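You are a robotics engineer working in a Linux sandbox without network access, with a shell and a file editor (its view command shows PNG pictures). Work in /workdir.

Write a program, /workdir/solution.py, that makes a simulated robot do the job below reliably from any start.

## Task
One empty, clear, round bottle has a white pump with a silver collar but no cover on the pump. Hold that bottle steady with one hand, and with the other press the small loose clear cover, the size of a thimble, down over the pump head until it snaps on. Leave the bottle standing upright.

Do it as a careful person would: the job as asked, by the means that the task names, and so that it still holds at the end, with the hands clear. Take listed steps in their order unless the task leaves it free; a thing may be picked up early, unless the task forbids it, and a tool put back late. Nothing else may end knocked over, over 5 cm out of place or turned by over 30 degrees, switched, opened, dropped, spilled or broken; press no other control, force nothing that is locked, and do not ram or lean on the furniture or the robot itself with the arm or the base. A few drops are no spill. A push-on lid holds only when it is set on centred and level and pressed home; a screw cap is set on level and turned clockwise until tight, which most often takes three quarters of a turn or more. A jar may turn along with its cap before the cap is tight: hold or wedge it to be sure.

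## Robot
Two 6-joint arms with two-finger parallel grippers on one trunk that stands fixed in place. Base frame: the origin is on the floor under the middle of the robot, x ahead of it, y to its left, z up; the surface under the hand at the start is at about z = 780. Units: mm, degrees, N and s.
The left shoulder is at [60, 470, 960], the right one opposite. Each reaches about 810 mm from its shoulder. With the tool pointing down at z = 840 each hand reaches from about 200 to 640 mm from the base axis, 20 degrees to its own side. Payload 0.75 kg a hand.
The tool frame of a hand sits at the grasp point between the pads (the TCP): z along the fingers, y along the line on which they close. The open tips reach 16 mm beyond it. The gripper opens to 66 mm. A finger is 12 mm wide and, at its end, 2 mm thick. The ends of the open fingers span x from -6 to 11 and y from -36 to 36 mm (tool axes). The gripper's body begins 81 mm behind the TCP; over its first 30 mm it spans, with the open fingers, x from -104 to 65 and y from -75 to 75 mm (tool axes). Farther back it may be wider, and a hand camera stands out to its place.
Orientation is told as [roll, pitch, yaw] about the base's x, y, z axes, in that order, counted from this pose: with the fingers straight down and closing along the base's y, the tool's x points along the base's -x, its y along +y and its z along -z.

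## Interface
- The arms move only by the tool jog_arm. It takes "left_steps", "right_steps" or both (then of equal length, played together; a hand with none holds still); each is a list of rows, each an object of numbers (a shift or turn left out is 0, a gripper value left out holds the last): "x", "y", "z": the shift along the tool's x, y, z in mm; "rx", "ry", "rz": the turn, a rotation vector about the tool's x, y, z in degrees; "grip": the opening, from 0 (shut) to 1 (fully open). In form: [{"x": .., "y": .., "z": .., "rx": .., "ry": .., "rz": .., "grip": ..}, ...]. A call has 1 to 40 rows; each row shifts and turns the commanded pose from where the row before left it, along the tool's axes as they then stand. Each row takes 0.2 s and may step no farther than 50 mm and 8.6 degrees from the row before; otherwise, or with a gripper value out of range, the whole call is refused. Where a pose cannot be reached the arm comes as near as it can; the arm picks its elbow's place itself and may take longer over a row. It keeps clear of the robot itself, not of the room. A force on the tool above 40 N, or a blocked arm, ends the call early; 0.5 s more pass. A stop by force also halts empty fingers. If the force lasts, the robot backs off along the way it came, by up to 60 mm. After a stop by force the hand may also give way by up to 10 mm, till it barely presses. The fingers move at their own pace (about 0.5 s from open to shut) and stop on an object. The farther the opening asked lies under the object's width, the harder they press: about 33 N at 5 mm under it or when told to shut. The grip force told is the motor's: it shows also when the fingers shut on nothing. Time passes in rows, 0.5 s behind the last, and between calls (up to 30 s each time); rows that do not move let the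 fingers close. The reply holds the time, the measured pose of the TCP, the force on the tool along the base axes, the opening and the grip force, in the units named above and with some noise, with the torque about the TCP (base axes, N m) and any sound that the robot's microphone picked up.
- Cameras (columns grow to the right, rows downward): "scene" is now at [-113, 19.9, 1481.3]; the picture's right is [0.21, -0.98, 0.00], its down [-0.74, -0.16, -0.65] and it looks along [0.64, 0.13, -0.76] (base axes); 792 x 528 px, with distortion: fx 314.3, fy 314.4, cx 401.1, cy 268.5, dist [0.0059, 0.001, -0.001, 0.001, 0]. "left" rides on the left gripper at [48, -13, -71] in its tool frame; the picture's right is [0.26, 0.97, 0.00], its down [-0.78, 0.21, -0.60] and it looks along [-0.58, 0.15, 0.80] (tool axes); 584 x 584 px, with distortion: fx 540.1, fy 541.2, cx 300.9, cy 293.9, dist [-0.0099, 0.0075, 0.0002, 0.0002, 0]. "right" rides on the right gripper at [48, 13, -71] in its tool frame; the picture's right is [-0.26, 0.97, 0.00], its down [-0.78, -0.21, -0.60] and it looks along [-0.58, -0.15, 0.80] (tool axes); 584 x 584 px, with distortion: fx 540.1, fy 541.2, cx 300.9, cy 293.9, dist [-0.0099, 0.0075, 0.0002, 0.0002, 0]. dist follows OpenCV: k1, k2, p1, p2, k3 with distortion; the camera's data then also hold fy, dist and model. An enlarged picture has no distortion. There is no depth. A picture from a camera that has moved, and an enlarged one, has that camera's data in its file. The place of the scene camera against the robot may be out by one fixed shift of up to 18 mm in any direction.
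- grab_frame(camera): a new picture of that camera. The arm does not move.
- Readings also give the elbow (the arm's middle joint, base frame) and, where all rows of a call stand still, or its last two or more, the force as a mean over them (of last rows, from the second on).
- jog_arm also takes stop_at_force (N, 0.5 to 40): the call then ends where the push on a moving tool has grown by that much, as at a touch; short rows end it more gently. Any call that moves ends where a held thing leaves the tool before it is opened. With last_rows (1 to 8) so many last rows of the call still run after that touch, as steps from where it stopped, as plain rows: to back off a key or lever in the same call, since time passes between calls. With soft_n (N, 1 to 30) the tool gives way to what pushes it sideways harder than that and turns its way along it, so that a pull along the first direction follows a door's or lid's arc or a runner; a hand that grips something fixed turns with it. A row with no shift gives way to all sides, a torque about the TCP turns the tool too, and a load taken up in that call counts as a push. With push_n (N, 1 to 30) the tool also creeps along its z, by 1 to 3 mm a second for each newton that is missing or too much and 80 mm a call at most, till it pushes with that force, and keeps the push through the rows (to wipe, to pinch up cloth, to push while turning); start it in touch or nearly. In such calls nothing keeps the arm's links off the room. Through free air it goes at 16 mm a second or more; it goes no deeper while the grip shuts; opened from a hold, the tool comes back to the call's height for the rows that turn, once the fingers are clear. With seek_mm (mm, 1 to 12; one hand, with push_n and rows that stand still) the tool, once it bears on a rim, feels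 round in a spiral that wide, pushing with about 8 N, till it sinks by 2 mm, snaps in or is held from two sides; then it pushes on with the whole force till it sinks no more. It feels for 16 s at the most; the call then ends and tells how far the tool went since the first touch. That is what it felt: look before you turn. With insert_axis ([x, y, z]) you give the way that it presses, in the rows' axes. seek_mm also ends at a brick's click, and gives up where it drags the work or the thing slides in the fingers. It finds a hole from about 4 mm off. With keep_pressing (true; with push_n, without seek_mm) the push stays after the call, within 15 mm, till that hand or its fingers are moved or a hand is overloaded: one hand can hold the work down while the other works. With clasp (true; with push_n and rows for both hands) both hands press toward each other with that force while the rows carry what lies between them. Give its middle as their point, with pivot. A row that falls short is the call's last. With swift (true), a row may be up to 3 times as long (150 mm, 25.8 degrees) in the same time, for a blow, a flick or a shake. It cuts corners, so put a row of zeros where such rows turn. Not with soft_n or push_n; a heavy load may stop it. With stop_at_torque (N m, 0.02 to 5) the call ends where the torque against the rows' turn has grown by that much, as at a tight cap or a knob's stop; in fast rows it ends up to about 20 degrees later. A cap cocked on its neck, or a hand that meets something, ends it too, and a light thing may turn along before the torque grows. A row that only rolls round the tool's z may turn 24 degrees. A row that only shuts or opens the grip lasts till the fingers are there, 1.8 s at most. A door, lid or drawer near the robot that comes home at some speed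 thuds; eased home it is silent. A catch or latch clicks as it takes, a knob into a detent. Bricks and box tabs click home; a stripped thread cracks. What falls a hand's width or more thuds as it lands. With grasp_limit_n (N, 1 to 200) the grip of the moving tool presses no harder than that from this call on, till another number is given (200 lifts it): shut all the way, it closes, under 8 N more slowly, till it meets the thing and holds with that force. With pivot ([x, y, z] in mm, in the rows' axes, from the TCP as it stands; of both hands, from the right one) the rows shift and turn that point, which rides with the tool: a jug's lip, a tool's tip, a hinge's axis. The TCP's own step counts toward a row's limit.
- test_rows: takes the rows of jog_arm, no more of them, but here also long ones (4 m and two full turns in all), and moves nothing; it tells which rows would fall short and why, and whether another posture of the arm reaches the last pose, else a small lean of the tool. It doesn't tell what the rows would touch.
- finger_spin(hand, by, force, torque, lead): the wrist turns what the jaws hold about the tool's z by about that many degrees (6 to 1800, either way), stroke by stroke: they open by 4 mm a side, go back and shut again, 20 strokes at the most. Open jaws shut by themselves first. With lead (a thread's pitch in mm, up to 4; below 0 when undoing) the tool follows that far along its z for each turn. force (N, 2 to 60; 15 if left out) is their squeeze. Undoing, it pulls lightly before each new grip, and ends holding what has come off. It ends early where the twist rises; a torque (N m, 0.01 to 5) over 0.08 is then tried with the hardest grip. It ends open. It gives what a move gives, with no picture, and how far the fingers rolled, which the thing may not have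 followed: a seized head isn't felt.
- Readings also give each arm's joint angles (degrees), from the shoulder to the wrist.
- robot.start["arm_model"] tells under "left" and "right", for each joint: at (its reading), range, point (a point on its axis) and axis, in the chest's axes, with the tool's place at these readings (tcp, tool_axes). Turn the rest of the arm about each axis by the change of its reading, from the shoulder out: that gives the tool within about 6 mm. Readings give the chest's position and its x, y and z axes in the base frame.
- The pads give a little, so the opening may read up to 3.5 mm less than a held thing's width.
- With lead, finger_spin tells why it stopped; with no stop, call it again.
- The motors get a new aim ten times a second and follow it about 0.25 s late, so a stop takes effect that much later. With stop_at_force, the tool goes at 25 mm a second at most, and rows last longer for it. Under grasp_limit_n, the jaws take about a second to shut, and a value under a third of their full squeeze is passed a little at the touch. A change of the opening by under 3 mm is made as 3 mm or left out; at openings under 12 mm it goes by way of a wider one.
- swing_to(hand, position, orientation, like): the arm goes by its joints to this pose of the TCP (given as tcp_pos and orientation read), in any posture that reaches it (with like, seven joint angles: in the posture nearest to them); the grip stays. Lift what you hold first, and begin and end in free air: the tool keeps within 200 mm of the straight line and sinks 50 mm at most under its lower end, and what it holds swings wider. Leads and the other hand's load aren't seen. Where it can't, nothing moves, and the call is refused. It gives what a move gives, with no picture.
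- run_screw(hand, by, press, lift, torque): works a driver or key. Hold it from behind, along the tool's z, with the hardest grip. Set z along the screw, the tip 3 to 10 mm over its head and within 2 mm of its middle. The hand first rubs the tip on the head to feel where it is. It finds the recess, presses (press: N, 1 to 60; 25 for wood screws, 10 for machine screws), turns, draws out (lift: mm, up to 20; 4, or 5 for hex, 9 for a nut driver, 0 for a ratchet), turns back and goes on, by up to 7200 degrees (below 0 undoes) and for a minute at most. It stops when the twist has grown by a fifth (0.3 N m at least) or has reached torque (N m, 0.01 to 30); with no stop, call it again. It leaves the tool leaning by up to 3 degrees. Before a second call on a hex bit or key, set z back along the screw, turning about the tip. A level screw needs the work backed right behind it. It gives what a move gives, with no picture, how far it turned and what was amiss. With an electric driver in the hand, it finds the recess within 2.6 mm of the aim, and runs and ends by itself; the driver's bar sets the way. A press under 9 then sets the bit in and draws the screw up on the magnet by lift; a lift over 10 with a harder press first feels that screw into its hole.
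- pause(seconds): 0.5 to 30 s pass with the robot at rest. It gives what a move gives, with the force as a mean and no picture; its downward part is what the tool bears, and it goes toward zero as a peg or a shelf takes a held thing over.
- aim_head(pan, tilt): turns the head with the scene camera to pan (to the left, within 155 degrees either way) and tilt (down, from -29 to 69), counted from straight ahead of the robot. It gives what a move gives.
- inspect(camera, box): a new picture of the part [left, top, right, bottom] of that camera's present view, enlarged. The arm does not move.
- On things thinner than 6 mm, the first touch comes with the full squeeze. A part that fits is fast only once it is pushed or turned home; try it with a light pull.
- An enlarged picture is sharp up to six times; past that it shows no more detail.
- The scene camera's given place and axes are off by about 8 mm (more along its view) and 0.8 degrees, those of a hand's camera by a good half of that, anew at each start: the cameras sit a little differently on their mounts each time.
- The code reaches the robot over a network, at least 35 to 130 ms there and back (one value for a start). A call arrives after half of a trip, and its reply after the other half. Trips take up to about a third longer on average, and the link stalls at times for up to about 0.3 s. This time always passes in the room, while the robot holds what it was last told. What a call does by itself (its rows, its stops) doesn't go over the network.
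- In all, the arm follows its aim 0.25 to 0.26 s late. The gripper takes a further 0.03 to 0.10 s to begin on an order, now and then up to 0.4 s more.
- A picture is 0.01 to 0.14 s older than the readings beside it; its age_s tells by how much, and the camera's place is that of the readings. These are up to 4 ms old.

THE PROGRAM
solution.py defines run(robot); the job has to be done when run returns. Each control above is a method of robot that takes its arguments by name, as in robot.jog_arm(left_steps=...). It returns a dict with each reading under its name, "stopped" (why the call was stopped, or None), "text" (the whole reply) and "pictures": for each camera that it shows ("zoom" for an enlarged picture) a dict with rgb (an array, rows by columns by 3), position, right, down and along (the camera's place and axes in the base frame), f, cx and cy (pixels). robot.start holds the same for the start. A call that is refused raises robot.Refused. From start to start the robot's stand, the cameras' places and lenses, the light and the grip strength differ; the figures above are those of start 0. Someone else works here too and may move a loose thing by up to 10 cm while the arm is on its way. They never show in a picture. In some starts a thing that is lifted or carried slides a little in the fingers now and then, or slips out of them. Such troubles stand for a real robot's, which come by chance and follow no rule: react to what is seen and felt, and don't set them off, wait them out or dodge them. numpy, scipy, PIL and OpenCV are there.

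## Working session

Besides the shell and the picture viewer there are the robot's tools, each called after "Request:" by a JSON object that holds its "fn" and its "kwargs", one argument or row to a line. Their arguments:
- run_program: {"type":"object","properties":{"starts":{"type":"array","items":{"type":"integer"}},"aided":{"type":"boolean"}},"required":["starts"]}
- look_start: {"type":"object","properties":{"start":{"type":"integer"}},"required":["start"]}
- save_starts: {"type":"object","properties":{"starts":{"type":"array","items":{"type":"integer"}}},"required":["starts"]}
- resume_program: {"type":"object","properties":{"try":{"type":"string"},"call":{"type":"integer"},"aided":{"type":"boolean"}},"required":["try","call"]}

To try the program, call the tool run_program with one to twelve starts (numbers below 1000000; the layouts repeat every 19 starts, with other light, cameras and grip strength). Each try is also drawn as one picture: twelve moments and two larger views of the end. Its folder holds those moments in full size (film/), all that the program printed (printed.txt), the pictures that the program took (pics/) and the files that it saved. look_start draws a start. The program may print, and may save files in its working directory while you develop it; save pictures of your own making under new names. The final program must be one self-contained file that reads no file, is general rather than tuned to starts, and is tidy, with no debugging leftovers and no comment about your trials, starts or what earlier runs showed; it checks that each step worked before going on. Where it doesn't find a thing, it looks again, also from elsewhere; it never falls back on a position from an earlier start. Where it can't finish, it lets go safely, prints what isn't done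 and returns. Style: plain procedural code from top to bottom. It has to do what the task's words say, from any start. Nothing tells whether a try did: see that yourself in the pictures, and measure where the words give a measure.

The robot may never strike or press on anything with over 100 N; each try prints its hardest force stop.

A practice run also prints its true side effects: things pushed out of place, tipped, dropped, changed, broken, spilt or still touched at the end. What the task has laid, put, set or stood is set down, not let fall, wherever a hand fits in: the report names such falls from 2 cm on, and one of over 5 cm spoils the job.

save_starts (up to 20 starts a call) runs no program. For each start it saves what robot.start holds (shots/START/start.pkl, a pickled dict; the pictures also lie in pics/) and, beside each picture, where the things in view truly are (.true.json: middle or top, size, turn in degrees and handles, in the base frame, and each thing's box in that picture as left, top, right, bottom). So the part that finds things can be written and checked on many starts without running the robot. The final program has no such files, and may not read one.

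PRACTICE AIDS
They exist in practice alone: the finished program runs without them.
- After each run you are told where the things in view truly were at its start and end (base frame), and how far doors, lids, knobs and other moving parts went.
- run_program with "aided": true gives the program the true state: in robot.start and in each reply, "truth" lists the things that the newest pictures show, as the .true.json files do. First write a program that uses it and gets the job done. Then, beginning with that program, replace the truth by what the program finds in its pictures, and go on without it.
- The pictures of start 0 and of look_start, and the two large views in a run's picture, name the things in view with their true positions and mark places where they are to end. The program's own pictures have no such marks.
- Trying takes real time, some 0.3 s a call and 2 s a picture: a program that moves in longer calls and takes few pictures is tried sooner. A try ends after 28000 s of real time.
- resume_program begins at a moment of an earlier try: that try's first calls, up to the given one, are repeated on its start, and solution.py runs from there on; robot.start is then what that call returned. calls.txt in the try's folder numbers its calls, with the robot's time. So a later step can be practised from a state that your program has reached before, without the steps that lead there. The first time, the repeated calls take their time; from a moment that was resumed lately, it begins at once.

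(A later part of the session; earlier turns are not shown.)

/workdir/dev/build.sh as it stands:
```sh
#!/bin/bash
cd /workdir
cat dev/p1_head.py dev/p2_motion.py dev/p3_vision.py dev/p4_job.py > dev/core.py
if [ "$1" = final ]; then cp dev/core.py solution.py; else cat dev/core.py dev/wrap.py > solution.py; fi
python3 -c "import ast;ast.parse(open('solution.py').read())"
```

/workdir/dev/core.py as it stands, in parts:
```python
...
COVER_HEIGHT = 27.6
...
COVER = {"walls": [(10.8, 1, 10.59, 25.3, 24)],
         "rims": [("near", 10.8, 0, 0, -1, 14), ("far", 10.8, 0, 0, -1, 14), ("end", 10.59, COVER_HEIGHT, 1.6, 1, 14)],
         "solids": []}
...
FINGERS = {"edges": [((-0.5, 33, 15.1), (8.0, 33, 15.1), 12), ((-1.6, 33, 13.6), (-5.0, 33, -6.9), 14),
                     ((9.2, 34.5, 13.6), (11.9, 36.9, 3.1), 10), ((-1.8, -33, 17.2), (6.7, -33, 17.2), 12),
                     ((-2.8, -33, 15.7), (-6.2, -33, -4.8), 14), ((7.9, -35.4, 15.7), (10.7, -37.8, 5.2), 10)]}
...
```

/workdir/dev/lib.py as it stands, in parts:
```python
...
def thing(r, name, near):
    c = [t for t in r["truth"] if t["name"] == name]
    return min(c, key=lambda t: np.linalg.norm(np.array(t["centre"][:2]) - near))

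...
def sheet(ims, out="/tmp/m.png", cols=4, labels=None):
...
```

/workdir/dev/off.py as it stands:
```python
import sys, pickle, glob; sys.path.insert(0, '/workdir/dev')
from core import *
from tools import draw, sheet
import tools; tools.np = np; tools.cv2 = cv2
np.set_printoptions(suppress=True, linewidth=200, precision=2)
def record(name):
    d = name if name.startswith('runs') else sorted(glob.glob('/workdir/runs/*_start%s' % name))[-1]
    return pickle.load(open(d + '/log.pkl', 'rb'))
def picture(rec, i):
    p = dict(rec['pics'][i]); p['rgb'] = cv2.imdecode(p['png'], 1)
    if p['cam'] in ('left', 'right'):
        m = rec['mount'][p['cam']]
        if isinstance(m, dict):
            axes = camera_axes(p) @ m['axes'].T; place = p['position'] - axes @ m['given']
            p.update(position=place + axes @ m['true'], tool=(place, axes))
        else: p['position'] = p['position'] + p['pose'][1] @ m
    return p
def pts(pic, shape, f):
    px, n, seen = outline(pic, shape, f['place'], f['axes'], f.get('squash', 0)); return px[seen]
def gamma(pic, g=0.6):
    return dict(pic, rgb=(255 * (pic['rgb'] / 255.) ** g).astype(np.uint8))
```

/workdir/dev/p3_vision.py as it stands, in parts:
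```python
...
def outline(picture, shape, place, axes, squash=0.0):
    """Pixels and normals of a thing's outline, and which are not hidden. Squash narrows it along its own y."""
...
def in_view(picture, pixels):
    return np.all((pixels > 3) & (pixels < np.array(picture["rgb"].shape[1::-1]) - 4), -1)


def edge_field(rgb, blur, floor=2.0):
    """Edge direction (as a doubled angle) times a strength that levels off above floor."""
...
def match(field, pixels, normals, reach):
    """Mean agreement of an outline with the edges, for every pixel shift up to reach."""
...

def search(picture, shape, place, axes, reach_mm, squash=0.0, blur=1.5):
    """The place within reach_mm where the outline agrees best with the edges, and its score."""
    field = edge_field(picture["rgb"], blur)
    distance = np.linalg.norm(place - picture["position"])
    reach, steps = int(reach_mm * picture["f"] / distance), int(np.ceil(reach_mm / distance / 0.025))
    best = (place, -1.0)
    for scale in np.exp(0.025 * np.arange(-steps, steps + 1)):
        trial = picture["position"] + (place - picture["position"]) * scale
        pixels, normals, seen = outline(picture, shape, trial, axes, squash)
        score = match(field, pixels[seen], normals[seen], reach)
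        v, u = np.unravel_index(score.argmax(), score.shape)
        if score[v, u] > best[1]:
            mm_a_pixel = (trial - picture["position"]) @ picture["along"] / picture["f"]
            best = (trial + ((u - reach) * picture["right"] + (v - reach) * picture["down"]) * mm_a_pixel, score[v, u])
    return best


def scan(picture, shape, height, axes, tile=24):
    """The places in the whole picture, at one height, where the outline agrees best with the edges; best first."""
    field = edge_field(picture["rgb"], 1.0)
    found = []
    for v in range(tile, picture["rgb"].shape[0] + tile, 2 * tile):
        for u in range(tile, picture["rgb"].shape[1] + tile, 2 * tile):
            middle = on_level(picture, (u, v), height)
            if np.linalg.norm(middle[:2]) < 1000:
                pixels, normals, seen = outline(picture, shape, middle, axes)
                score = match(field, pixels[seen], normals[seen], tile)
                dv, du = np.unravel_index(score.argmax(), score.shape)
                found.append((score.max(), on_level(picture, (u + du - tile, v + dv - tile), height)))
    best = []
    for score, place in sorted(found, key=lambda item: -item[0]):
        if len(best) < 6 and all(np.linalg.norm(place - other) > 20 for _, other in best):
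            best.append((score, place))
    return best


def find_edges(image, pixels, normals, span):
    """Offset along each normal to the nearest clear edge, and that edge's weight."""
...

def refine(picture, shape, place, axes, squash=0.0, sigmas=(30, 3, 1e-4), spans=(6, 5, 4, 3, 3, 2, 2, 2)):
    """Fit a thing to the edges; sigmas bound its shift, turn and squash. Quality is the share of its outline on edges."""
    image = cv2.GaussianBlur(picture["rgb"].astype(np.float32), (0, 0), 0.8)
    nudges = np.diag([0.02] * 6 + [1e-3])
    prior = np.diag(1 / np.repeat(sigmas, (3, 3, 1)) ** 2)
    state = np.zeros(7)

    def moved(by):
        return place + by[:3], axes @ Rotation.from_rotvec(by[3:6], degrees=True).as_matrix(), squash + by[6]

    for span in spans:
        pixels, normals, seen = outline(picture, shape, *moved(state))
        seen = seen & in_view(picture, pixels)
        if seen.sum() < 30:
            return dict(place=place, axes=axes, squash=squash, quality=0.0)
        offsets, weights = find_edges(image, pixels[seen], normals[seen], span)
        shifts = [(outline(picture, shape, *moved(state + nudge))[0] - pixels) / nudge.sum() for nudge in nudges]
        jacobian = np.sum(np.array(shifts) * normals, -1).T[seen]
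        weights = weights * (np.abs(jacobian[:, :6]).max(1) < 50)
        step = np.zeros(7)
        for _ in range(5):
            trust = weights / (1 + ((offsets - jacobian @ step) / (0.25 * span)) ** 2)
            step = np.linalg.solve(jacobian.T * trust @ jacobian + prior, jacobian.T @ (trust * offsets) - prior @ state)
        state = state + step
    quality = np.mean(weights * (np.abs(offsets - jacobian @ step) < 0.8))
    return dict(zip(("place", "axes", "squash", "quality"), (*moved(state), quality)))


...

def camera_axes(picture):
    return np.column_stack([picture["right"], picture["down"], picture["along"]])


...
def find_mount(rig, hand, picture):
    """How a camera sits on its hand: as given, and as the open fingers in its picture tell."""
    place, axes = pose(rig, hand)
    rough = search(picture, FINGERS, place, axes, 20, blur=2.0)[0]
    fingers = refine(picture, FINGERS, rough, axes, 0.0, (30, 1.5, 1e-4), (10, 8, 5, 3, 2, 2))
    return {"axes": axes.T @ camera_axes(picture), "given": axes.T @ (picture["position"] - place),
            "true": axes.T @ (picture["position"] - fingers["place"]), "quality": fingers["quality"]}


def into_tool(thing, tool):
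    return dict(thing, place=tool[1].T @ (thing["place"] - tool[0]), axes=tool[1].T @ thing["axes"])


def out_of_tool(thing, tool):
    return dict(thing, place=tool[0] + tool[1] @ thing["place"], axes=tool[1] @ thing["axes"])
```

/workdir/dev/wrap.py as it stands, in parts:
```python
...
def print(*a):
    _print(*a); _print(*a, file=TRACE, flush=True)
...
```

View /tmp/m.png

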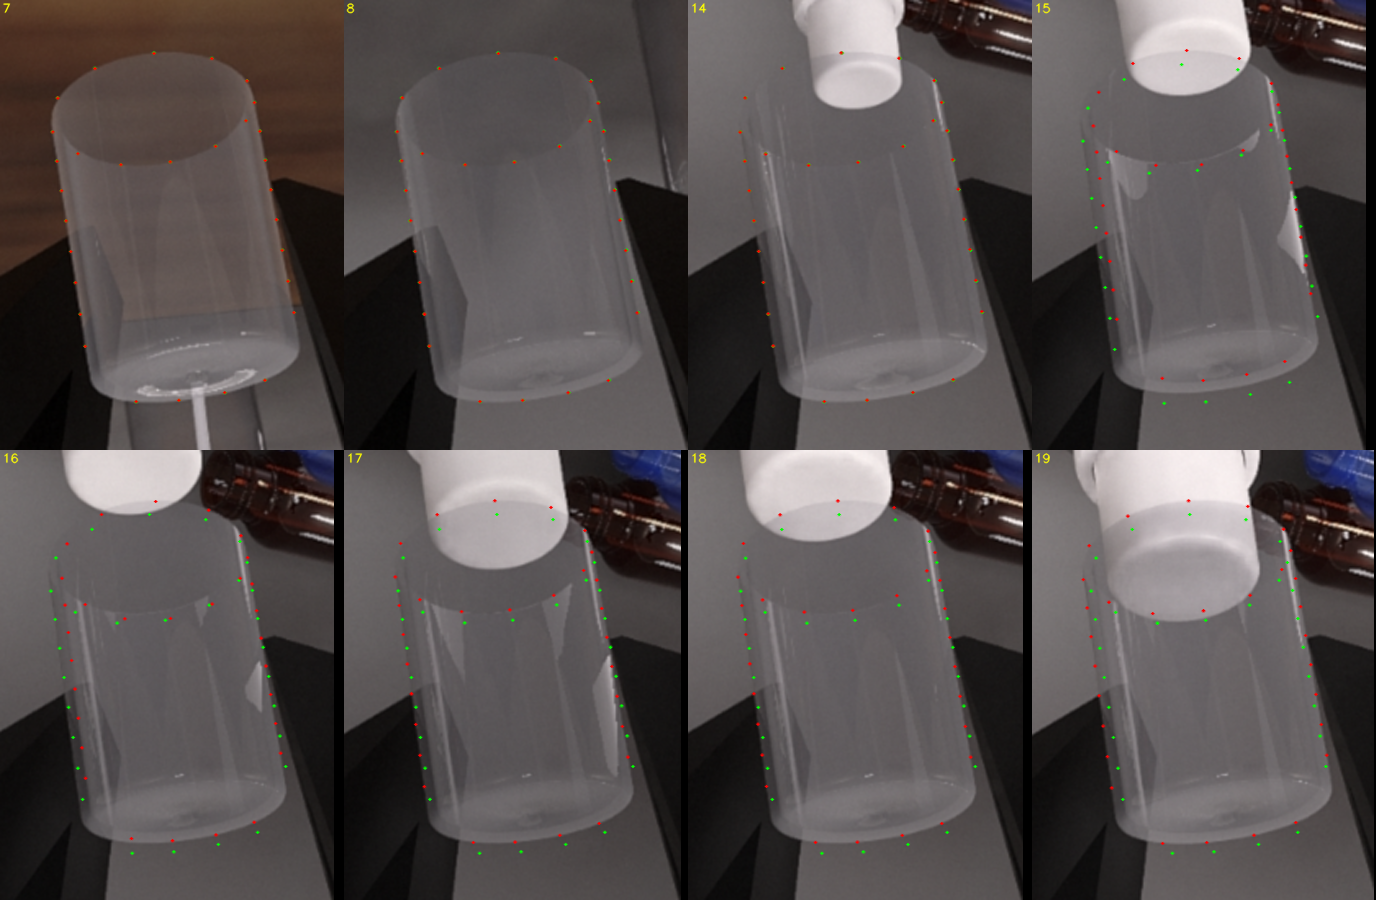

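```bash
cd /workdir && python3 - <<'E'
s=open('dev/p3_vision.py').read()
old=s[s.index('def search('):s.index('def scan(')]
new='''def search(picture, shape, guess, reach_mm, leans, blur=1.5):
    """Poses within reach_mm of a guess, leaning about its own x and y by one of leans; best agreement with the edges first."""
    field = edge_field(picture["rgb"], blur)
    sight = guess["place"] - picture["position"]
    spread = reach_mm / np.linalg.norm(sight)
    reach, steps = int(spread * picture["f"]), int(np.ceil(spread / 0.02))
    found = []
    for lean in leans:
        axes = guess["axes"] @ Rotation.from_rotvec([*lean, 0], degrees=True).as_matrix()
        for scale in np.exp(0.02 * np.arange(-steps, steps + 1)):
            place = picture["position"] + scale * sight
            pixels, normals, seen = outline(picture, shape, place, axes, guess.get("squash", 0.0))
            score = match(field, pixels[seen], normals[seen], reach)
            v, u = np.unravel_index(score.argmax(), score.shape)
            shift = ((u - reach) * picture["right"] + (v - reach) * picture["down"]) / picture["f"]
            found.append(dict(guess, place=place + shift * scale * (sight @ picture["along"]), axes=axes, score=score[v, u]))
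    return sorted(found, key=lambda thing: -thing["score"])


'''
s=s.replace(old,new)
old=s[s.index('def refine('):s.index('def camera_axes')]
new='''def refine(picture, shape, guess, sigmas=(30, 3, 1e-4), spans=(6, 5, 4, 3, 3, 2, 2, 2)):
    """Fit a thing to the edges; sigmas bound its shift, turn and squash. Quality is the share of its outline on edges."""
    image = cv2.GaussianBlur(picture["rgb"].astype(np.float32), (0, 0), 0.8)
    nudges = np.diag([0.02] * 6 + [1e-3])
    prior = np.diag(1 / np.repeat(sigmas, (3, 3, 1)) ** 2)
    state = np.zeros(7)

    def moved(by):
        turn = Rotation.from_rotvec(by[3:6], degrees=True).as_matrix()
        return guess["place"] + by[:3], guess["axes"] @ turn, guess.get("squash", 0.0) + by[6]

    for span in spans:
        pixels, normals, seen = outline(picture, shape, *moved(state))
        seen = seen & in_view(picture, pixels)
        if seen.sum() < 30:
            return dict(guess, quality=0.0)
        offsets, weights = find_edges(image, pixels[seen], normals[seen], span)
        shifts = [(outline(picture, shape, *moved(state + nudge))[0] - pixels) / nudge.sum() for nudge in nudges]
        jacobian = np.sum(np.array(shifts) * normals, -1).T[seen]
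        weights = weights * (np.abs(jacobian[:, :6]).max(1) < 50)
        step = np.zeros(7)
        for _ in range(5):
            trust = weights / (1 + ((offsets - jacobian @ step) / (0.25 * span)) ** 2)
            step = np.linalg.solve(jacobian.T * trust @ jacobian + prior, jacobian.T @ (trust * offsets) - prior @ state)
        state = state + step
    place, axes, squash = moved(state)
    quality = np.mean(weights * (np.abs(offsets - jacobian @ step) < 0.8))
    return dict(guess, place=place, axes=axes, squash=squash, quality=quality)


def locate(picture, shape, guess, reach_mm, sigmas=(30, 3, 1e-4), leans=((0, 0),), tries=4):
    """Find a thing within reach_mm of a guess, and fit it."""
    fits = [refine(picture, shape, rough, sigmas) for rough in search(picture, shape, guess, reach_mm, leans)[:tries]]
    return max(fits, key=lambda fit: fit["quality"])


'''
s=s.replace(old,new)
s=s.replace('''    rough = search(picture, FINGERS, place, axes, 20, blur=2.0)[0]
    fingers = refine(picture, FINGERS, rough, axes, 0.0, (30, 1.5, 1e-4), (10, 8, 5, 3, 2, 2))
''','''    rough = search(picture, FINGERS, {"place": place, "axes": axes}, 20, [(0, 0)], 2.0)[0]
    fingers = refine(picture, FINGERS, rough, (30, 1.5, 1e-4), (10, 8, 5, 3, 2, 2))
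''')
open('dev/p3_vision.py','w').write(s)
E
dev/build.sh; cat > /tmp/a.py <<'E'
import sys,time; sys.path.insert(0,'/workdir/dev')
from off import *
for s in (10,12,17):
  r=record('runs/011_start%d'%s)
  for i in (7,8,14,15,16,17,18):
    fs=[f for f in r['fits'] if f[0]==i and f[1]=='COVER']
    if not fs: continue
    p=picture(r,i)
    if i==7: held=into_tool(fs[0][2],p['tool'])
    g=dict(out_of_tool(held,p['tool']),squash=fs[0][2]['squash'])
    t=time.time()
    c=search(p,COVER,g,8,[(0,a) for a in (-12,-8,-4,0,4,8,12)])
    res=[]
    for k,x in enumerate(c[:14]):
        f=refine(p,COVER,x,(30,4,0.01),(4,3,3,2,2))
        d=g['axes'].T@(f['place']-g['place']); tl=np.degrees((g['axes'].T@f['axes'][:,2])[:2])
        if all(np.linalg.norm(d-o[1])>0.7 for o in res): res.append((f['quality'],d,tl,k,x['score']))
    res.sort(key=lambda a:-a[0])
    print(s,i,'%.1fs'%(time.time()-t),' | '.join('q%.2f %s %s k%d s%.2f'%(q,d.round(1),tl.round(0),k,sc) for q,d,tl,k,sc in res[:3]))
E
python3 /tmp/a.py
```

```text
10 7 0.5s q0.92 [ 0.1 -0.  -0. ] [ 0. -0.] k0 s0.91 | q0.81 [ 1.6 -0.3 -0.9] [-1.  0.] k7 s0.75 | q0.69 [ 4.  -0.2 -2.2] [-1.  0.] k8 s0.75
10 8 0.5s q0.74 [ 3.1 -0.6 -1.8] [-1.  0.] k3 s0.68 | q0.73 [ 0.2 -0.  -0.1] [-0. -0.] k0 s0.77 | q0.48 [-1.2  0.4  0.1] [-3.  1.] k12 s0.57
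10 14 0.6s q0.64 [ 0.1 -0.1 -0.1] [-0.  0.] k0 s0.66 | q0.59 [10.1 -0.7 -1.6] [ 6. -1.] k11 s0.61 | q0.54 [ 5.6 -0.4 -1.3] [-3.  0.] k1 s0.65
10 15 0.6s q0.68 [ 1.3  0.5 -1.5] [-3. -1.] k4 s0.68 | q0.65 [ 9.4 -0.5 -3. ] [ 2. -1.] k7 s0.66 | q0.64 [ 3.7 -0.  -3.3] [-3. -1.] k3 s0.69
10 16 0.5s q0.74 [-0.7  0.2 -1. ] [-0. -1.] k0 s0.71 | q0.64 [ 4.2 -0.1 -2.1] [-5. -0.] k4 s0.66 | q0.62 [ 3.9 -0.  -3.3] [-4. -1.] k3 s0.66
10 17 0.5s q0.74 [-0.8  0.1 -1. ] [-0. -1.] k0 s0.76 | q0.68 [-1.9  0.3 -0.7] [-2. -0.] k1 s0.73 | q0.58 [ 2.7 -0.2 -2.9] [-2.  0.] k5 s0.65
10 18 0.5s q0.76 [-0.6  0.1 -1. ] [-0. -1.] k0 s0.72 | q0.63 [ 9.7 -0.5 -3.4] [-1. -1.] k4 s0.67 | q0.61 [ 1.5  0.4 -1.6] [-4. -1.] k5 s0.66
12 7 0.5s q0.83 [-0.3  0.   0. ] [-0.  0.] k0 s0.86 | q0.76 [ 2.8 -0.3 -1.4] [-0.  0.] k3 s0.78 | q0.66 [ 4.9 -1.  -2.1] [-2.  0.] k12 s0.72
12 8 0.4s q0.76 [-0.  0. -0.] [-0. -0.] k0 s0.74 | q0.73 [ 2.9 -0.3 -1.4] [-1. -0.] k2 s0.69 | q0.71 [ 0.9 -0.1 -0.2] [-2.  0.] k11 s0.64
12 14 0.5s q0.84 [-0.2  0.  -0. ] [-0.  0.] k0 s0.83 | q0.75 [ 2.9 -0.3 -1.4] [-1.  0.] k11 s0.68 | q0.53 [ 7.6 -0.1 -3.4] [-3.  0.] k5 s0.72
12 15 0.5s q0.81 [-0.3  0.   0. ] [0. 0.] k0 s0.83 | q0.70 [ 2.5 -0.2 -1.3] [-0.  0.] k3 s0.75 | q0.54 [ 7.3 -0.1 -3.8] [-4.  0.] k6 s0.70
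12 16 0.5s q0.81 [-0.3  0.  -0. ] [-0.  0.] k0 s0.85 | q0.70 [ 1.4 -0.2 -0.8] [-0.  0.] k2 s0.75 | q0.50 [ 7.1 -0.1 -3.2] [-2.  0.] k11 s0.67
12 17 0.5s q0.81 [-0.4  0.   0. ] [-0.  0.] k0 s0.82 | q0.71 [-1.3  0.1 -0. ] [-2.  0.] k4 s0.73 | q0.63 [-2.   0.2 -0.1] [-4.  1.] k8 s0.66
12 18 0.6s q0.81 [-0.4  0.   0. ] [-0.  0.] k0 s0.81 | q0.70 [-1.4  0.1 -0.1] [-3.  1.] k2 s0.74 | q0.62 [ 1.2 -0.2 -1.3] [-4.  1.] k4 s0.71
17 7 0.5s q0.92 [-0.1  0.  -0. ] [-0.  0.] k0 s0.91 | q0.83 [ 1.7 -0.3 -1. ] [-1.  0.] k11 s0.71 | q0.69 [ 5.3 -0.4 -2.8] [-2.  0.] k10 s0.72
17 8 0.5s q0.81 [-0.   0.1 -0. ] [-0. -0.] k0 s0.81 | q0.77 [ 2.8 -0.5 -1.6] [-1. -0.] k1 s0.77
17 14 0.5s q0.67 [ 0.1 -0.  -0.1] [-0.  0.] k6 s0.62 | q0.59 [ 3.4 -0.1 -0.6] [-0.  0.] k9 s0.62 | q0.54 [ 4.1 -0.2 -0.8] [-2.  0.] k0 s0.67
17 15 0.4s q0.70 [-0.3  0.   0. ] [1. 0.] k0 s0.65 | q0.69 [ 0.4 -0.1 -0.2] [-1.  0.] k5 s0.63 | q0.59 [ 2.5  0.1 -0.3] [ 2. -0.] k11 s0.62
17 16 0.5s q0.69 [-0.1 -0.  -0. ] [0. 0.] k0 s0.67 | q0.60 [ 4.8 -0.4 -0.8] [0. 0.] k2 s0.64 | q0.58 [12.  -0.7 -2.3] [-1.  0.] k8 s0.62
17 17 0.5s q0.71 [-0.4  0.   0. ] [0. 0.] k0 s0.67 | q0.62 [10.4 -0.5 -1.8] [0. 0.] k5 s0.64 | q0.51 [ 9.7 -0.4 -0.9] [ 8. -0.] k4 s0.64
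17 18 0.5s q0.71 [-0.3 -0.   0. ] [0. 0.] k0 s0.74 | q0.70 [ 0.4 -0.1 -0.1] [-1.  0.] k12 s0.65 | q0.69 [ 1.1 -0.6 -0.4] [-2.  1.] k6 s0.68
```

```bash
cd /workdir && cat > /tmp/a.py <<'E'
import sys,time; sys.path.insert(0,'/workdir/dev')
from off import *
ims=[];lab=[]
for s,i in ((10,7),(10,8),(10,15),(12,8),(12,16),(17,8),(17,14),(17,16)):
    r=record('runs/011_start%d'%s)
    fs=[f for f in r['fits'] if f[0]==i and f[1]=='COVER']
    p=picture(r,i); P=pts(p,COVER,fs[0][2])
    x0,y0=(P.min(0)-12).astype(int); x1,y1=(P.max(0)+12).astype(int)
    im=p['rgb'][y0:y1,x0:x1].astype(np.float32)
    lo,hi=np.percentile(im,[15,93]); im=np.clip((im-lo)/(hi-lo)*200+20,0,255).astype(np.uint8)
    ims.append(cv2.resize(im,None,fx=2.6,fy=2.6,interpolation=cv2.INTER_CUBIC)); lab.append((s,i))
sheet(ims,cols=4,labels=lab)
E
python3 /tmp/a.py
```

```text
(no output)
```

View /tmp/m.png

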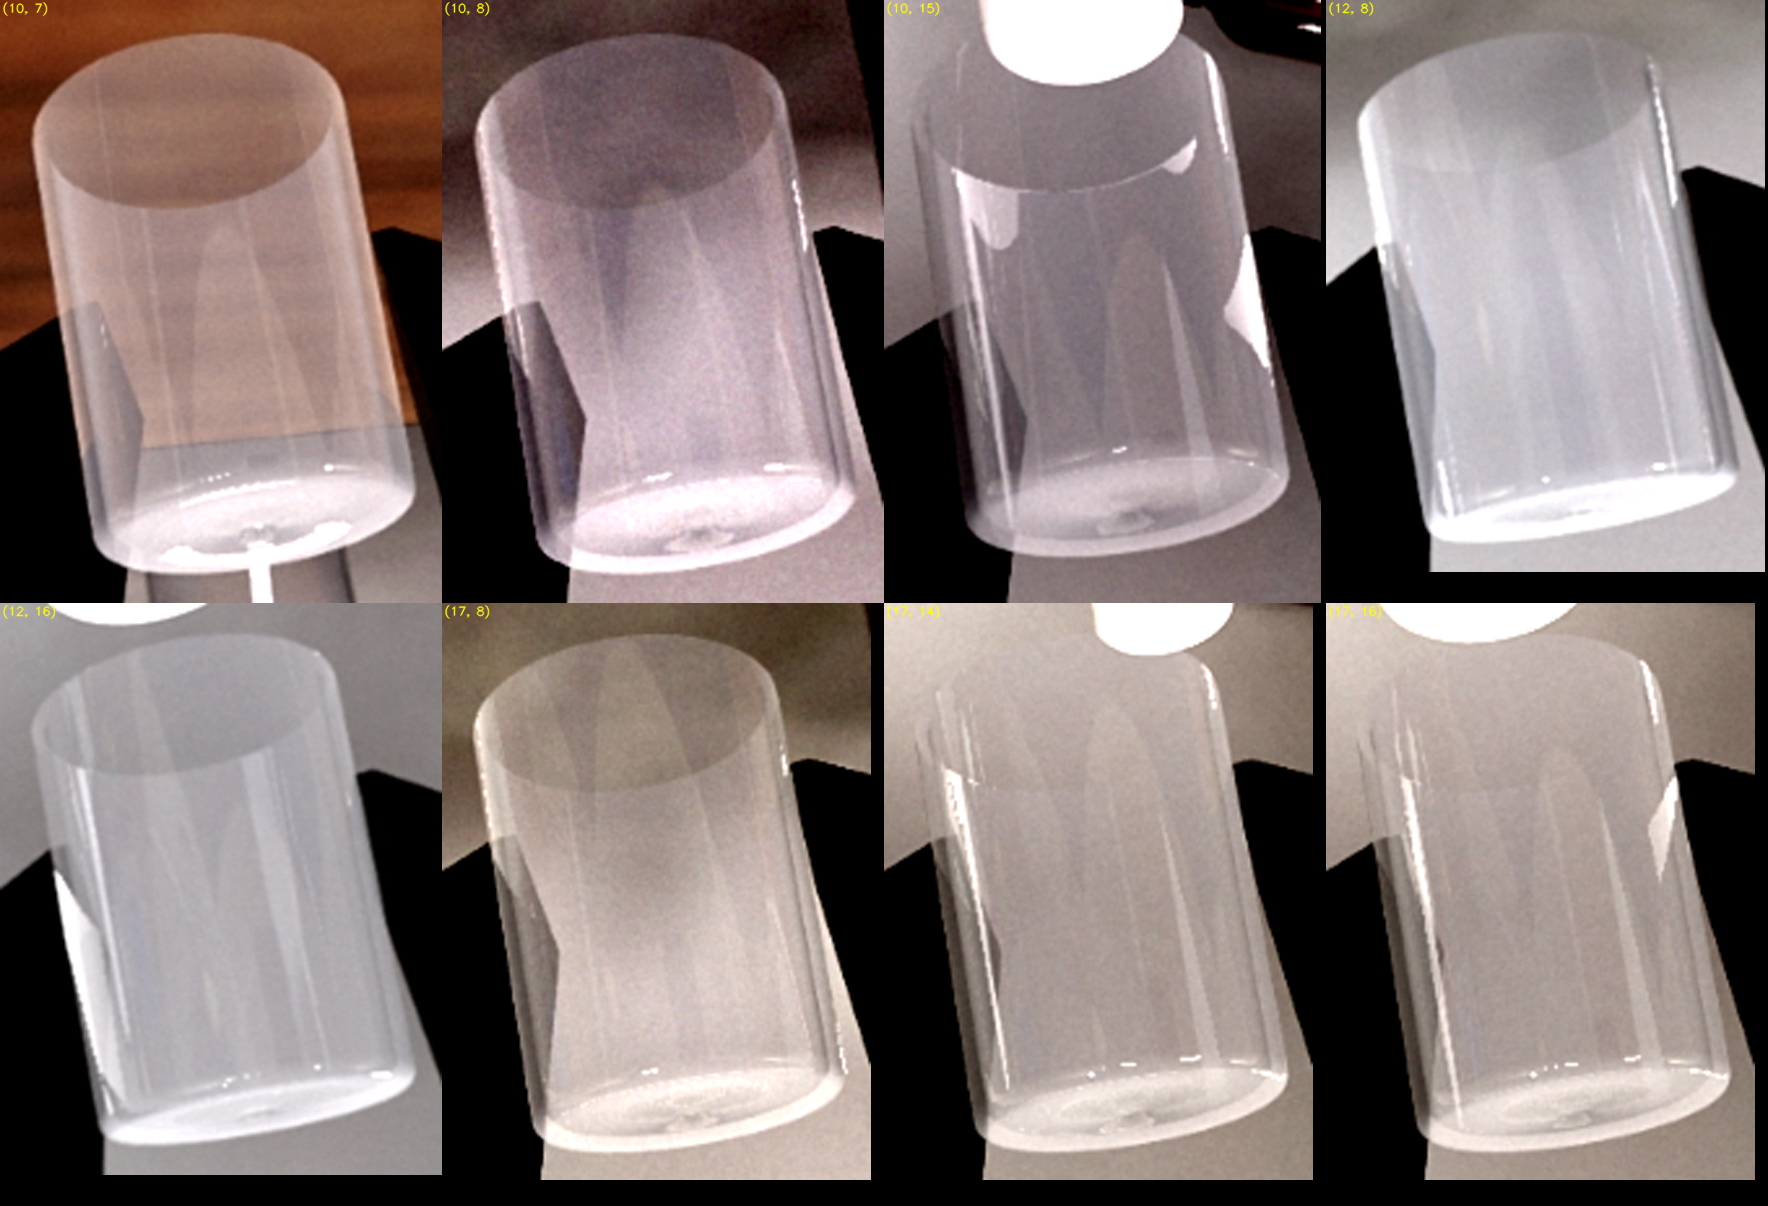

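```bash
cd /workdir && cat > /tmp/a.py <<'E'
import sys,time; sys.path.insert(0,'/workdir/dev')
from off import *
cases=[]
for s in (10,12,17,15,16,18):
  r=record('runs/011_start%d'%s)
  for i in sorted({f[0] for f in r['fits'] if f[1]=='COVER' and f[0]>=4 and f[0]<18}):
    fs=[f for f in r['fits'] if f[0]==i and f[1]=='COVER']
    p=picture(r,i)
    if i==7: held=into_tool(fs[0][2],p['tool'])
    if s==10 and i>=15: continue
    if i<7: g=fs[0][5]
    else: g=dict(out_of_tool(held,p['tool']),squash=fs[0][2]['squash'])
    g=refine(p,COVER,g,(0.3,0.5,0.005),(2,2))
    cases.append((p,g,edge_field(p['rgb'],0.8,1.5),i))
print(len(cases))
def sc(shape,sel):
    out=[]
    for p,g,f,i in cases:
        if not sel(i): continue
        px,n,seen=outline(p,shape,g['place'],g['axes'],g['squash'])
        m=px.astype(np.float32)[None]
        a=cv2.remap(f[0],m,None,cv2.INTER_LINEAR)[0]; b=cv2.remap(f[1],m,None,cv2.INTER_LINEAR)[0]
        out.append(np.mean((n[:,0]**2-n[:,1]**2)*a+2*n[:,0]*n[:,1]*b))
    return np.mean(out)
for name,sel in (('wood',lambda i:i<8),('grey',lambda i:i>=8)):
    print(name)
    print(' wall',' '.join('%.1f:%.2f'%(10.8+d,sc({'walls':[(10.8+d,1,10.59+d,25.3,24)],'rims':[],'solids':[]},sel)) for d in np.arange(-2,0.5,0.1)))
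    for half in ('near','far'):
      for rr in (9.0,9.8,10.6):
        print(' ',half,rr,' '.join('%.1f:%.2f'%(h,sc({'walls':[],'rims':[(half,rr,h,0,1,14)],'solids':[]},sel)) for h in np.arange(24.6,28.4,0.2)))
      for rr in (10.0,10.8):
        print(' rim',half,rr,' '.join('%.1f:%.2f'%(h,sc({'walls':[],'rims':[(half,rr,h,0,1,14)],'solids':[]},sel)) for h in np.arange(-0.6,1.3,0.2)))
E
python3 /tmp/a.py
```

```text
39
wood
 wall 8.8:0.46 8.9:0.44 9.0:0.39 9.1:0.30 9.2:0.28 9.3:0.45 9.4:0.64 9.5:0.76 9.6:0.80 9.7:0.78 9.8:0.70 9.9:0.55 10.0:0.51 10.1:0.64 10.2:0.73 10.3:0.70 10.4:0.67 10.5:0.80 10.6:0.94 10.7:0.98 10.8:0.98 10.9:0.98 11.0:0.95 11.1:0.84 11.2:0.60
  near 9.0 24.6:-0.08 24.8:-0.05 25.0:0.05 25.2:0.19 25.4:0.35 25.6:0.49 25.8:0.53 26.0:0.50 26.2:0.49 26.4:0.59 26.6:0.71 26.8:0.73 27.0:0.57 27.2:0.36 27.4:0.21 27.6:0.18 27.8:0.18 28.0:0.15 28.2:0.14
  near 9.8 24.6:-0.07 24.8:-0.09 25.0:-0.10 25.2:-0.04 25.4:0.10 25.6:0.30 25.8:0.52 26.0:0.59 26.2:0.56 26.4:0.51 26.6:0.56 26.8:0.70 27.0:0.74 27.2:0.63 27.4:0.49 27.6:0.28 27.8:0.17 28.0:0.08 28.2:0.05
  near 10.6 24.6:-0.11 24.8:-0.11 25.0:-0.12 25.2:-0.12 25.4:-0.10 25.6:-0.03 25.8:0.15 26.0:0.40 26.2:0.54 26.4:0.53 26.6:0.50 26.8:0.54 27.0:0.63 27.2:0.59 27.4:0.46 27.6:0.36 27.8:0.22 28.0:0.11 28.2:0.06
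 rim near 10.0 -0.6:0.87 -0.4:0.78 -0.2:0.53 0.0:0.42 0.2:0.44 0.4:0.35 0.6:0.26 0.8:0.21 1.0:0.18 1.2:0.15
 rim near 10.8 -0.6:0.30 -0.4:0.64 -0.2:0.94 0.0:0.98 0.2:0.94 0.4:0.70 0.6:0.54 0.8:0.40 1.0:0.32 1.2:0.26
  far 9.0 24.6:0.30 24.8:0.30 25.0:0.29 25.2:0.30 25.4:0.31 25.6:0.29 25.8:0.24 26.0:0.26 26.2:0.39 26.4:0.55 26.6:0.58 26.8:0.50 27.0:0.48 27.2:0.61 27.4:0.91 27.6:0.95 27.8:0.93 28.0:0.74 28.2:0.34
  far 9.8 24.6:0.27 24.8:0.26 25.0:0.26 25.2:0.28 25.4:0.27 25.6:0.28 25.8:0.32 26.0:0.40 26.2:0.52 26.4:0.52 26.6:0.48 26.8:0.50 27.0:0.69 27.2:0.90 27.4:0.96 27.6:0.94 27.8:0.73 28.0:0.35 28.2:0.22
  far 10.6 24.6:0.20 24.8:0.19 25.0:0.21 25.2:0.22 25.4:0.22 25.6:0.27 25.8:0.32 26.0:0.41 26.2:0.46 26.4:0.48 26.6:0.53 26.8:0.69 27.0:0.85 27.2:0.90 27.4:0.85 27.6:0.67 27.8:0.37 28.0:0.21 28.2:0.20
 rim far 10.0 -0.6:0.06 -0.4:0.14 -0.2:0.30 0.0:0.61 0.2:0.87 0.4:0.90 0.6:0.77 0.8:0.34 1.0:-0.01 1.2:-0.09
 rim far 10.8 -0.6:0.31 -0.4:0.49 -0.2:0.66 0.0:0.66 0.2:0.47 0.4:0.14 0.6:-0.06 0.8:-0.10 1.0:-0.12 1.2:-0.14
grey
 wall 8.8:0.38 8.9:0.38 9.0:0.39 9.1:0.42 9.2:0.50 9.3:0.60 9.4:0.66 9.5:0.65 9.6:0.61 9.7:0.64 9.8:0.68 9.9:0.63 10.0:0.52 10.1:0.43 10.2:0.46 10.3:0.53 10.4:0.61 10.5:0.76 10.6:0.88 10.7:0.92 10.8:0.92 10.9:0.91 11.0:0.86 11.1:0.75 11.2:0.56
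  near 9.0 24.6:-0.11 24.8:-0.10 25.0:-0.07 25.2:-0.02 25.4:0.10 25.6:0.32 25.8:0.42 26.0:0.34 26.2:0.28 26.4:0.40 26.6:0.57 26.8:0.74 27.0:0.60 27.2:0.40 27.4:0.15 27.6:0.24 27.8:0.23 28.0:0.24 28.2:0.24
  near 9.8 24.6:-0.17 24.8:-0.15 25.0:-0.17 25.2:-0.17 25.4:-0.14 25.6:-0.05 25.8:0.16 26.0:0.32 26.2:0.28 26.4:0.20 26.6:0.35 26.8:0.61 27.0:0.72 27.2:0.65 27.4:0.43 27.6:0.17 27.8:0.14 28.0:0.09 28.2:0.11
  near 10.6 24.6:-0.23 24.8:-0.22 25.0:-0.22 25.2:-0.24 25.4:-0.24 25.6:-0.21 25.8:-0.11 26.0:0.12 26.2:0.32 26.4:0.29 26.6:0.23 26.8:0.30 27.0:0.54 27.2:0.65 27.4:0.49 27.6:0.26 27.8:0.12 28.0:0.09 28.2:0.07
 rim near 10.0 -0.6:0.61 -0.4:0.52 -0.2:0.26 0.0:0.09 0.2:0.08 0.4:0.09 0.6:0.08 0.8:0.07 1.0:0.03 1.2:0.03
 rim near 10.8 -0.6:0.13 -0.4:0.39 -0.2:0.70 0.0:0.77 0.2:0.65 0.4:0.31 0.6:0.12 0.8:0.06 1.0:0.06 1.2:0.07
  far 9.0 24.6:0.37 24.8:0.39 25.0:0.33 25.2:0.35 25.4:0.36 25.6:0.28 25.8:0.29 26.0:0.26 26.2:0.33 26.4:0.64 26.6:0.79 26.8:0.67 27.0:0.46 27.2:0.42 27.4:0.88 27.6:0.99 27.8:0.98 28.0:0.73 28.2:0.13
  far 9.8 24.6:0.29 24.8:0.27 25.0:0.28 25.2:0.31 25.4:0.26 25.6:0.32 25.8:0.34 26.0:0.37 26.2:0.59 26.4:0.68 26.6:0.59 26.8:0.43 27.0:0.48 27.2:0.81 27.4:0.98 27.6:0.96 27.8:0.74 28.0:0.23 28.2:0.02
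  far 10.6 24.6:0.26 24.8:0.23 25.0:0.28 25.2:0.28 25.4:0.31 25.6:0.31 25.8:0.30 26.0:0.43 26.2:0.54 26.4:0.52 26.6:0.46 26.8:0.51 27.0:0.74 27.2:0.91 27.4:0.90 27.6:0.71 27.8:0.33 28.0:0.06 28.2:0.01
 rim far 10.0 -0.6:-0.06 -0.4:-0.02 -0.2:0.09 0.0:0.28 0.2:0.43 0.4:0.41 0.6:0.24 0.8:0.02 1.0:-0.07 1.2:-0.08
 rim far 10.8 -0.6:0.09 -0.4:0.20 -0.2:0.32 0.0:0.28 0.2:0.17 0.4:0.02 0.6:-0.08 0.8:-0.12 1.0:-0.11 1.2:-0.09
```

```bash
cd /workdir && cat >> /tmp/a.py <<'E'
print()
al=lambda i:True
for half,rs,hs in (('far',np.arange(9.2,10.9,0.3),np.arange(-0.2,0.9,0.1)),('far',np.arange(8.0,9.9,0.3),np.arange(26.2,27.1,0.1)),('near',np.arange(8.0,10.3,0.3),np.arange(26.4,27.3,0.1))):
    b=sorted([(round(sc({'walls':[],'rims':[(half,rr,h,0,1,14)],'solids':[]},al),2),round(rr,1),round(h,1)) for rr in rs for h in hs])[::-1][:5]
    print(half,[tuple(map(float,x)) for x in b])
b=sorted([(round(sc({'walls':[(a,1,c,25.3,24)],'rims':[],'solids':[]},al),2),round(a,1),round(c,1)) for a in np.arange(9.2,10.2,0.1) for c in np.arange(9.0,10,0.1)])[::-1][:5]
print([tuple(map(float,x)) for x in b])
E
sed -i '/^for name,sel/,/rim.,half,rr/d' /tmp/a.py; python3 /tmp/a.py
```

```text
39

far [(0.75, 9.8, 0.4), (0.75, 9.5, 0.6), (0.74, 9.8, 0.5), (0.73, 9.5, 0.7), (0.73, 9.5, 0.5)]
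far [(0.74, 9.8, 27.1), (0.68, 8.0, 26.8), (0.67, 8.9, 26.6), (0.67, 8.6, 26.7), (0.67, 8.3, 26.8)]
near [(0.74, 9.8, 27.0), (0.74, 9.2, 26.8), (0.72, 10.1, 27.1), (0.72, 10.1, 27.0), (0.72, 9.8, 26.9)]
[(0.74, 9.9, 9.2), (0.74, 9.8, 9.4), (0.74, 9.8, 9.3), (0.74, 9.8, 9.2), (0.74, 9.7, 9.3)]
```

```bash
cd /workdir && cat > /tmp/b.py <<'E'
import sys,time; sys.path.insert(0,'/workdir/dev')
from off import *
C2 = {"walls": [(10.8, 1, 10.59, 25.3, 24),(9.8,2,9.35,24,12)],
      "rims": [("near", 10.8, 0, 0, -1, 20), ("far", 9.8, 0.4, 0, -1, 20), ("end", 10.59, COVER_HEIGHT, 1.6, 1, 20),("far",8.9,26.6,0,1,12),("near",9.2,26.8,0,1,12)], "solids": []}
for s in (10,12,17):
  r=record('runs/011_start%d'%s)
  for i in (7,8,14,15,16,17,18):
    fs=[f for f in r['fits'] if f[0]==i and f[1]=='COVER']
    if not fs: continue
    p=picture(r,i)
    if i==7: held=into_tool(fs[0][2],p['tool'])
    g=dict(out_of_tool(held,p['tool']),squash=fs[0][2]['squash'])
    t=time.time()
    c=search(p,C2,g,8,[(0,a) for a in (-12,-8,-4,0,4,8,12)],1.2)
    res=[]
    for k,x in enumerate(c[:10]):
        f=refine(p,C2,x,(30,4,0.01),(4,3,3,2,2))
        d=g['axes'].T@(f['place']-g['place']); tl=np.degrees((g['axes'].T@f['axes'][:,2])[:2])
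        if all(np.linalg.norm(d-o[1])>0.7 for o in res): res.append((f['quality'],d,tl,k,x['score']))
    res.sort(key=lambda a:-a[0])
    print(s,i,'%.1fs'%(time.time()-t),' | '.join('q%.2f %s %s k%d s%.2f'%(q,d.round(1),tl.round(0),k,sc) for q,d,tl,k,sc in res[:3]))
E
python3 /tmp/b.py
```

```text
10 7 0.6s q0.85 [ 0.3 -0.1 -0.1] [-0.  0.] k0 s0.87 | q0.74 [ 1.8 -0.4 -0.9] [-1.  0.] k8 s0.65 | q0.56 [ 4.3 -1.4 -2.4] [-2.  0.] k9 s0.63
10 8 0.5s q0.68 [ 0.4 -0.1 -0.1] [-0.  0.] k0 s0.73 | q0.43 [ 1.2 -0.2 -1.2] [ 3. -1.] k9 s0.53 | q0.39 [ 3.4 -0.3 -1.8] [-1.  1.] k5 s0.56
10 14 0.6s q0.60 [ 0.2 -0.1 -0.1] [-0.  0.] k0 s0.66 | q0.46 [ 6.3 -0.5 -1.5] [-4.  0.] k5 s0.57 | q0.46 [ 4.9 -0.2 -1.1] [-1. -0.] k1 s0.60
10 15 0.6s q0.62 [-0.8  0.2 -1. ] [-2. -1.] k0 s0.69 | q0.53 [ 0.1  0.5 -1.2] [-1. -1.] k4 s0.60 | q0.52 [ 1.3  0.5 -1.5] [-4. -1.] k5 s0.60
10 16 0.6s q0.66 [-0.4  0.1 -1.1] [-1. -1.] k0 s0.66 | q0.55 [-1.2  0.2 -0.9] [-3. -0.] k1 s0.65 | q0.48 [ 3.6  0.1 -2. ] [-4. -1.] k6 s0.58
10 17 0.6s q0.65 [-0.4  0.  -1.1] [-1. -1.] k1 s0.69 | q0.56 [-1.5  0.2 -0.9] [-3.  0.] k0 s0.69 | q0.47 [ 1.5  0.5 -1.5] [-4. -1.] k5 s0.58
10 18 0.7s q0.65 [-0.4  0.1 -1.1] [-1. -1.] k0 s0.64 | q0.48 [10.6 -0.7 -3.7] [-2. -0.] k5 s0.57 | q0.46 [ 3.3  0.  -1.9] [-2. -1.] k8 s0.57
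12 7 0.6s q0.79 [-0.6  0.1  0.1] [ 0. -0.] k0 s0.79 | q0.67 [ 3.2 -0.3 -1.5] [-1.  0.] k7 s0.64 | q0.43 [-2.4  0.2 -0.5] [ 8. -1.] k8 s0.62
12 8 0.6s q0.75 [-0.5  0.1  0.1] [ 1. -0.] k0 s0.77 | q0.60 [ 3.2 -0.3 -1.5] [-1. -0.] k3 s0.64 | q0.55 [-2.1  0.3  0.1] [12. -2.] k7 s0.61
12 14 0.6s q0.69 [-0.4  0.   0.1] [0. 0.] k0 s0.79 | q0.57 [ 2.7 -0.2 -1.3] [-1.  0.] k3 s0.64 | q0.44 [-0.5  0.1 -0.6] [ 4. -1.] k4 s0.63
12 15 0.6s q0.76 [-0.6  0.1  0.1] [1. 0.] k0 s0.79 | q0.57 [ 2.1 -0.2 -1.1] [-0.  0.] k2 s0.67
12 16 0.6s q0.68 [-0.5  0.   0.1] [0. 0.] k0 s0.77 | q0.55 [ 1.5 -0.1 -0.8] [-1.  0.] k3 s0.66 | q0.47 [-0.6  0.  -0.7] [ 5. -0.] k4 s0.60
12 17 0.6s q0.67 [-0.6  0.1  0.1] [0. 0.] k0 s0.78 | q0.46 [ 8.9  0.3 -0.9] [-0.  0.] k6 s0.61 | q0.42 [ 9.6  0.3 -2.5] [7. 1.] k9 s0.60
12 18 0.6s q0.65 [-0.5  0.   0.1] [0. 0.] k0 s0.73 | q0.56 [-1.3  0.1 -0. ] [-3.  1.] k8 s0.58 | q0.51 [ 9.2  0.2 -1. ] [-1.  1.] k7 s0.59
17 7 0.5s q0.88 [-0.  0. -0.] [-0.  0.] k0 s0.86 | q0.58 [ 2.9 -0.  -1.4] [-1.  0.] k9 s0.63
17 8 0.6s q0.76 [ 0.1  0.  -0.1] [-0. -0.] k0 s0.80 | q0.51 [ 0.5 -0.1 -0.9] [ 3. -1.] k6 s0.63 | q0.47 [-4.5  1.4  0.8] [ 0. -0.] k9 s0.56
17 14 0.5s q0.65 [ 0.1 -0.  -0.1] [-0.  0.] k0 s0.65 | q0.61 [ 1.3 -0.2 -0.4] [-3.  0.] k3 s0.62 | q0.53 [ 3.5 -0.1 -0.7] [-1.  0.] k1 s0.62
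17 15 0.5s q0.68 [-0.1  0.  -0. ] [0. 0.] k0 s0.69 | q0.53 [ 4.5 -0.3 -0.8] [-1.  0.] k6 s0.60 | q0.53 [ 5.3 -0.4 -1. ] [-1.  0.] k1 s0.65
17 16 0.6s q0.68 [-0. -0. -0.] [-0.  0.] k0 s0.69 | q0.61 [ 1.  -0.2 -0.3] [-3.  0.] k1 s0.62 | q0.52 [ 4.6 -0.3 -0.9] [-1.  0.] k3 s0.62
17 17 0.6s q0.68 [-0.2 -0.   0. ] [-0.  0.] k0 s0.67 | q0.61 [-2.6  0.4  0.4] [0. 0.] k7 s0.61 | q0.53 [ 3.7 -0.1 -0.7] [-1.  0.] k3 s0.63
17 18 0.6s q0.66 [-0.2 -0.  -0. ] [0. 0.] k0 s0.76 | q0.63 [ 0.8 -0.2 -0.3] [-2.  0.] k3 s0.67 | q0.49 [ 0.3 -0.1 -0.9] [ 3. -1.] k7 s0.64
```

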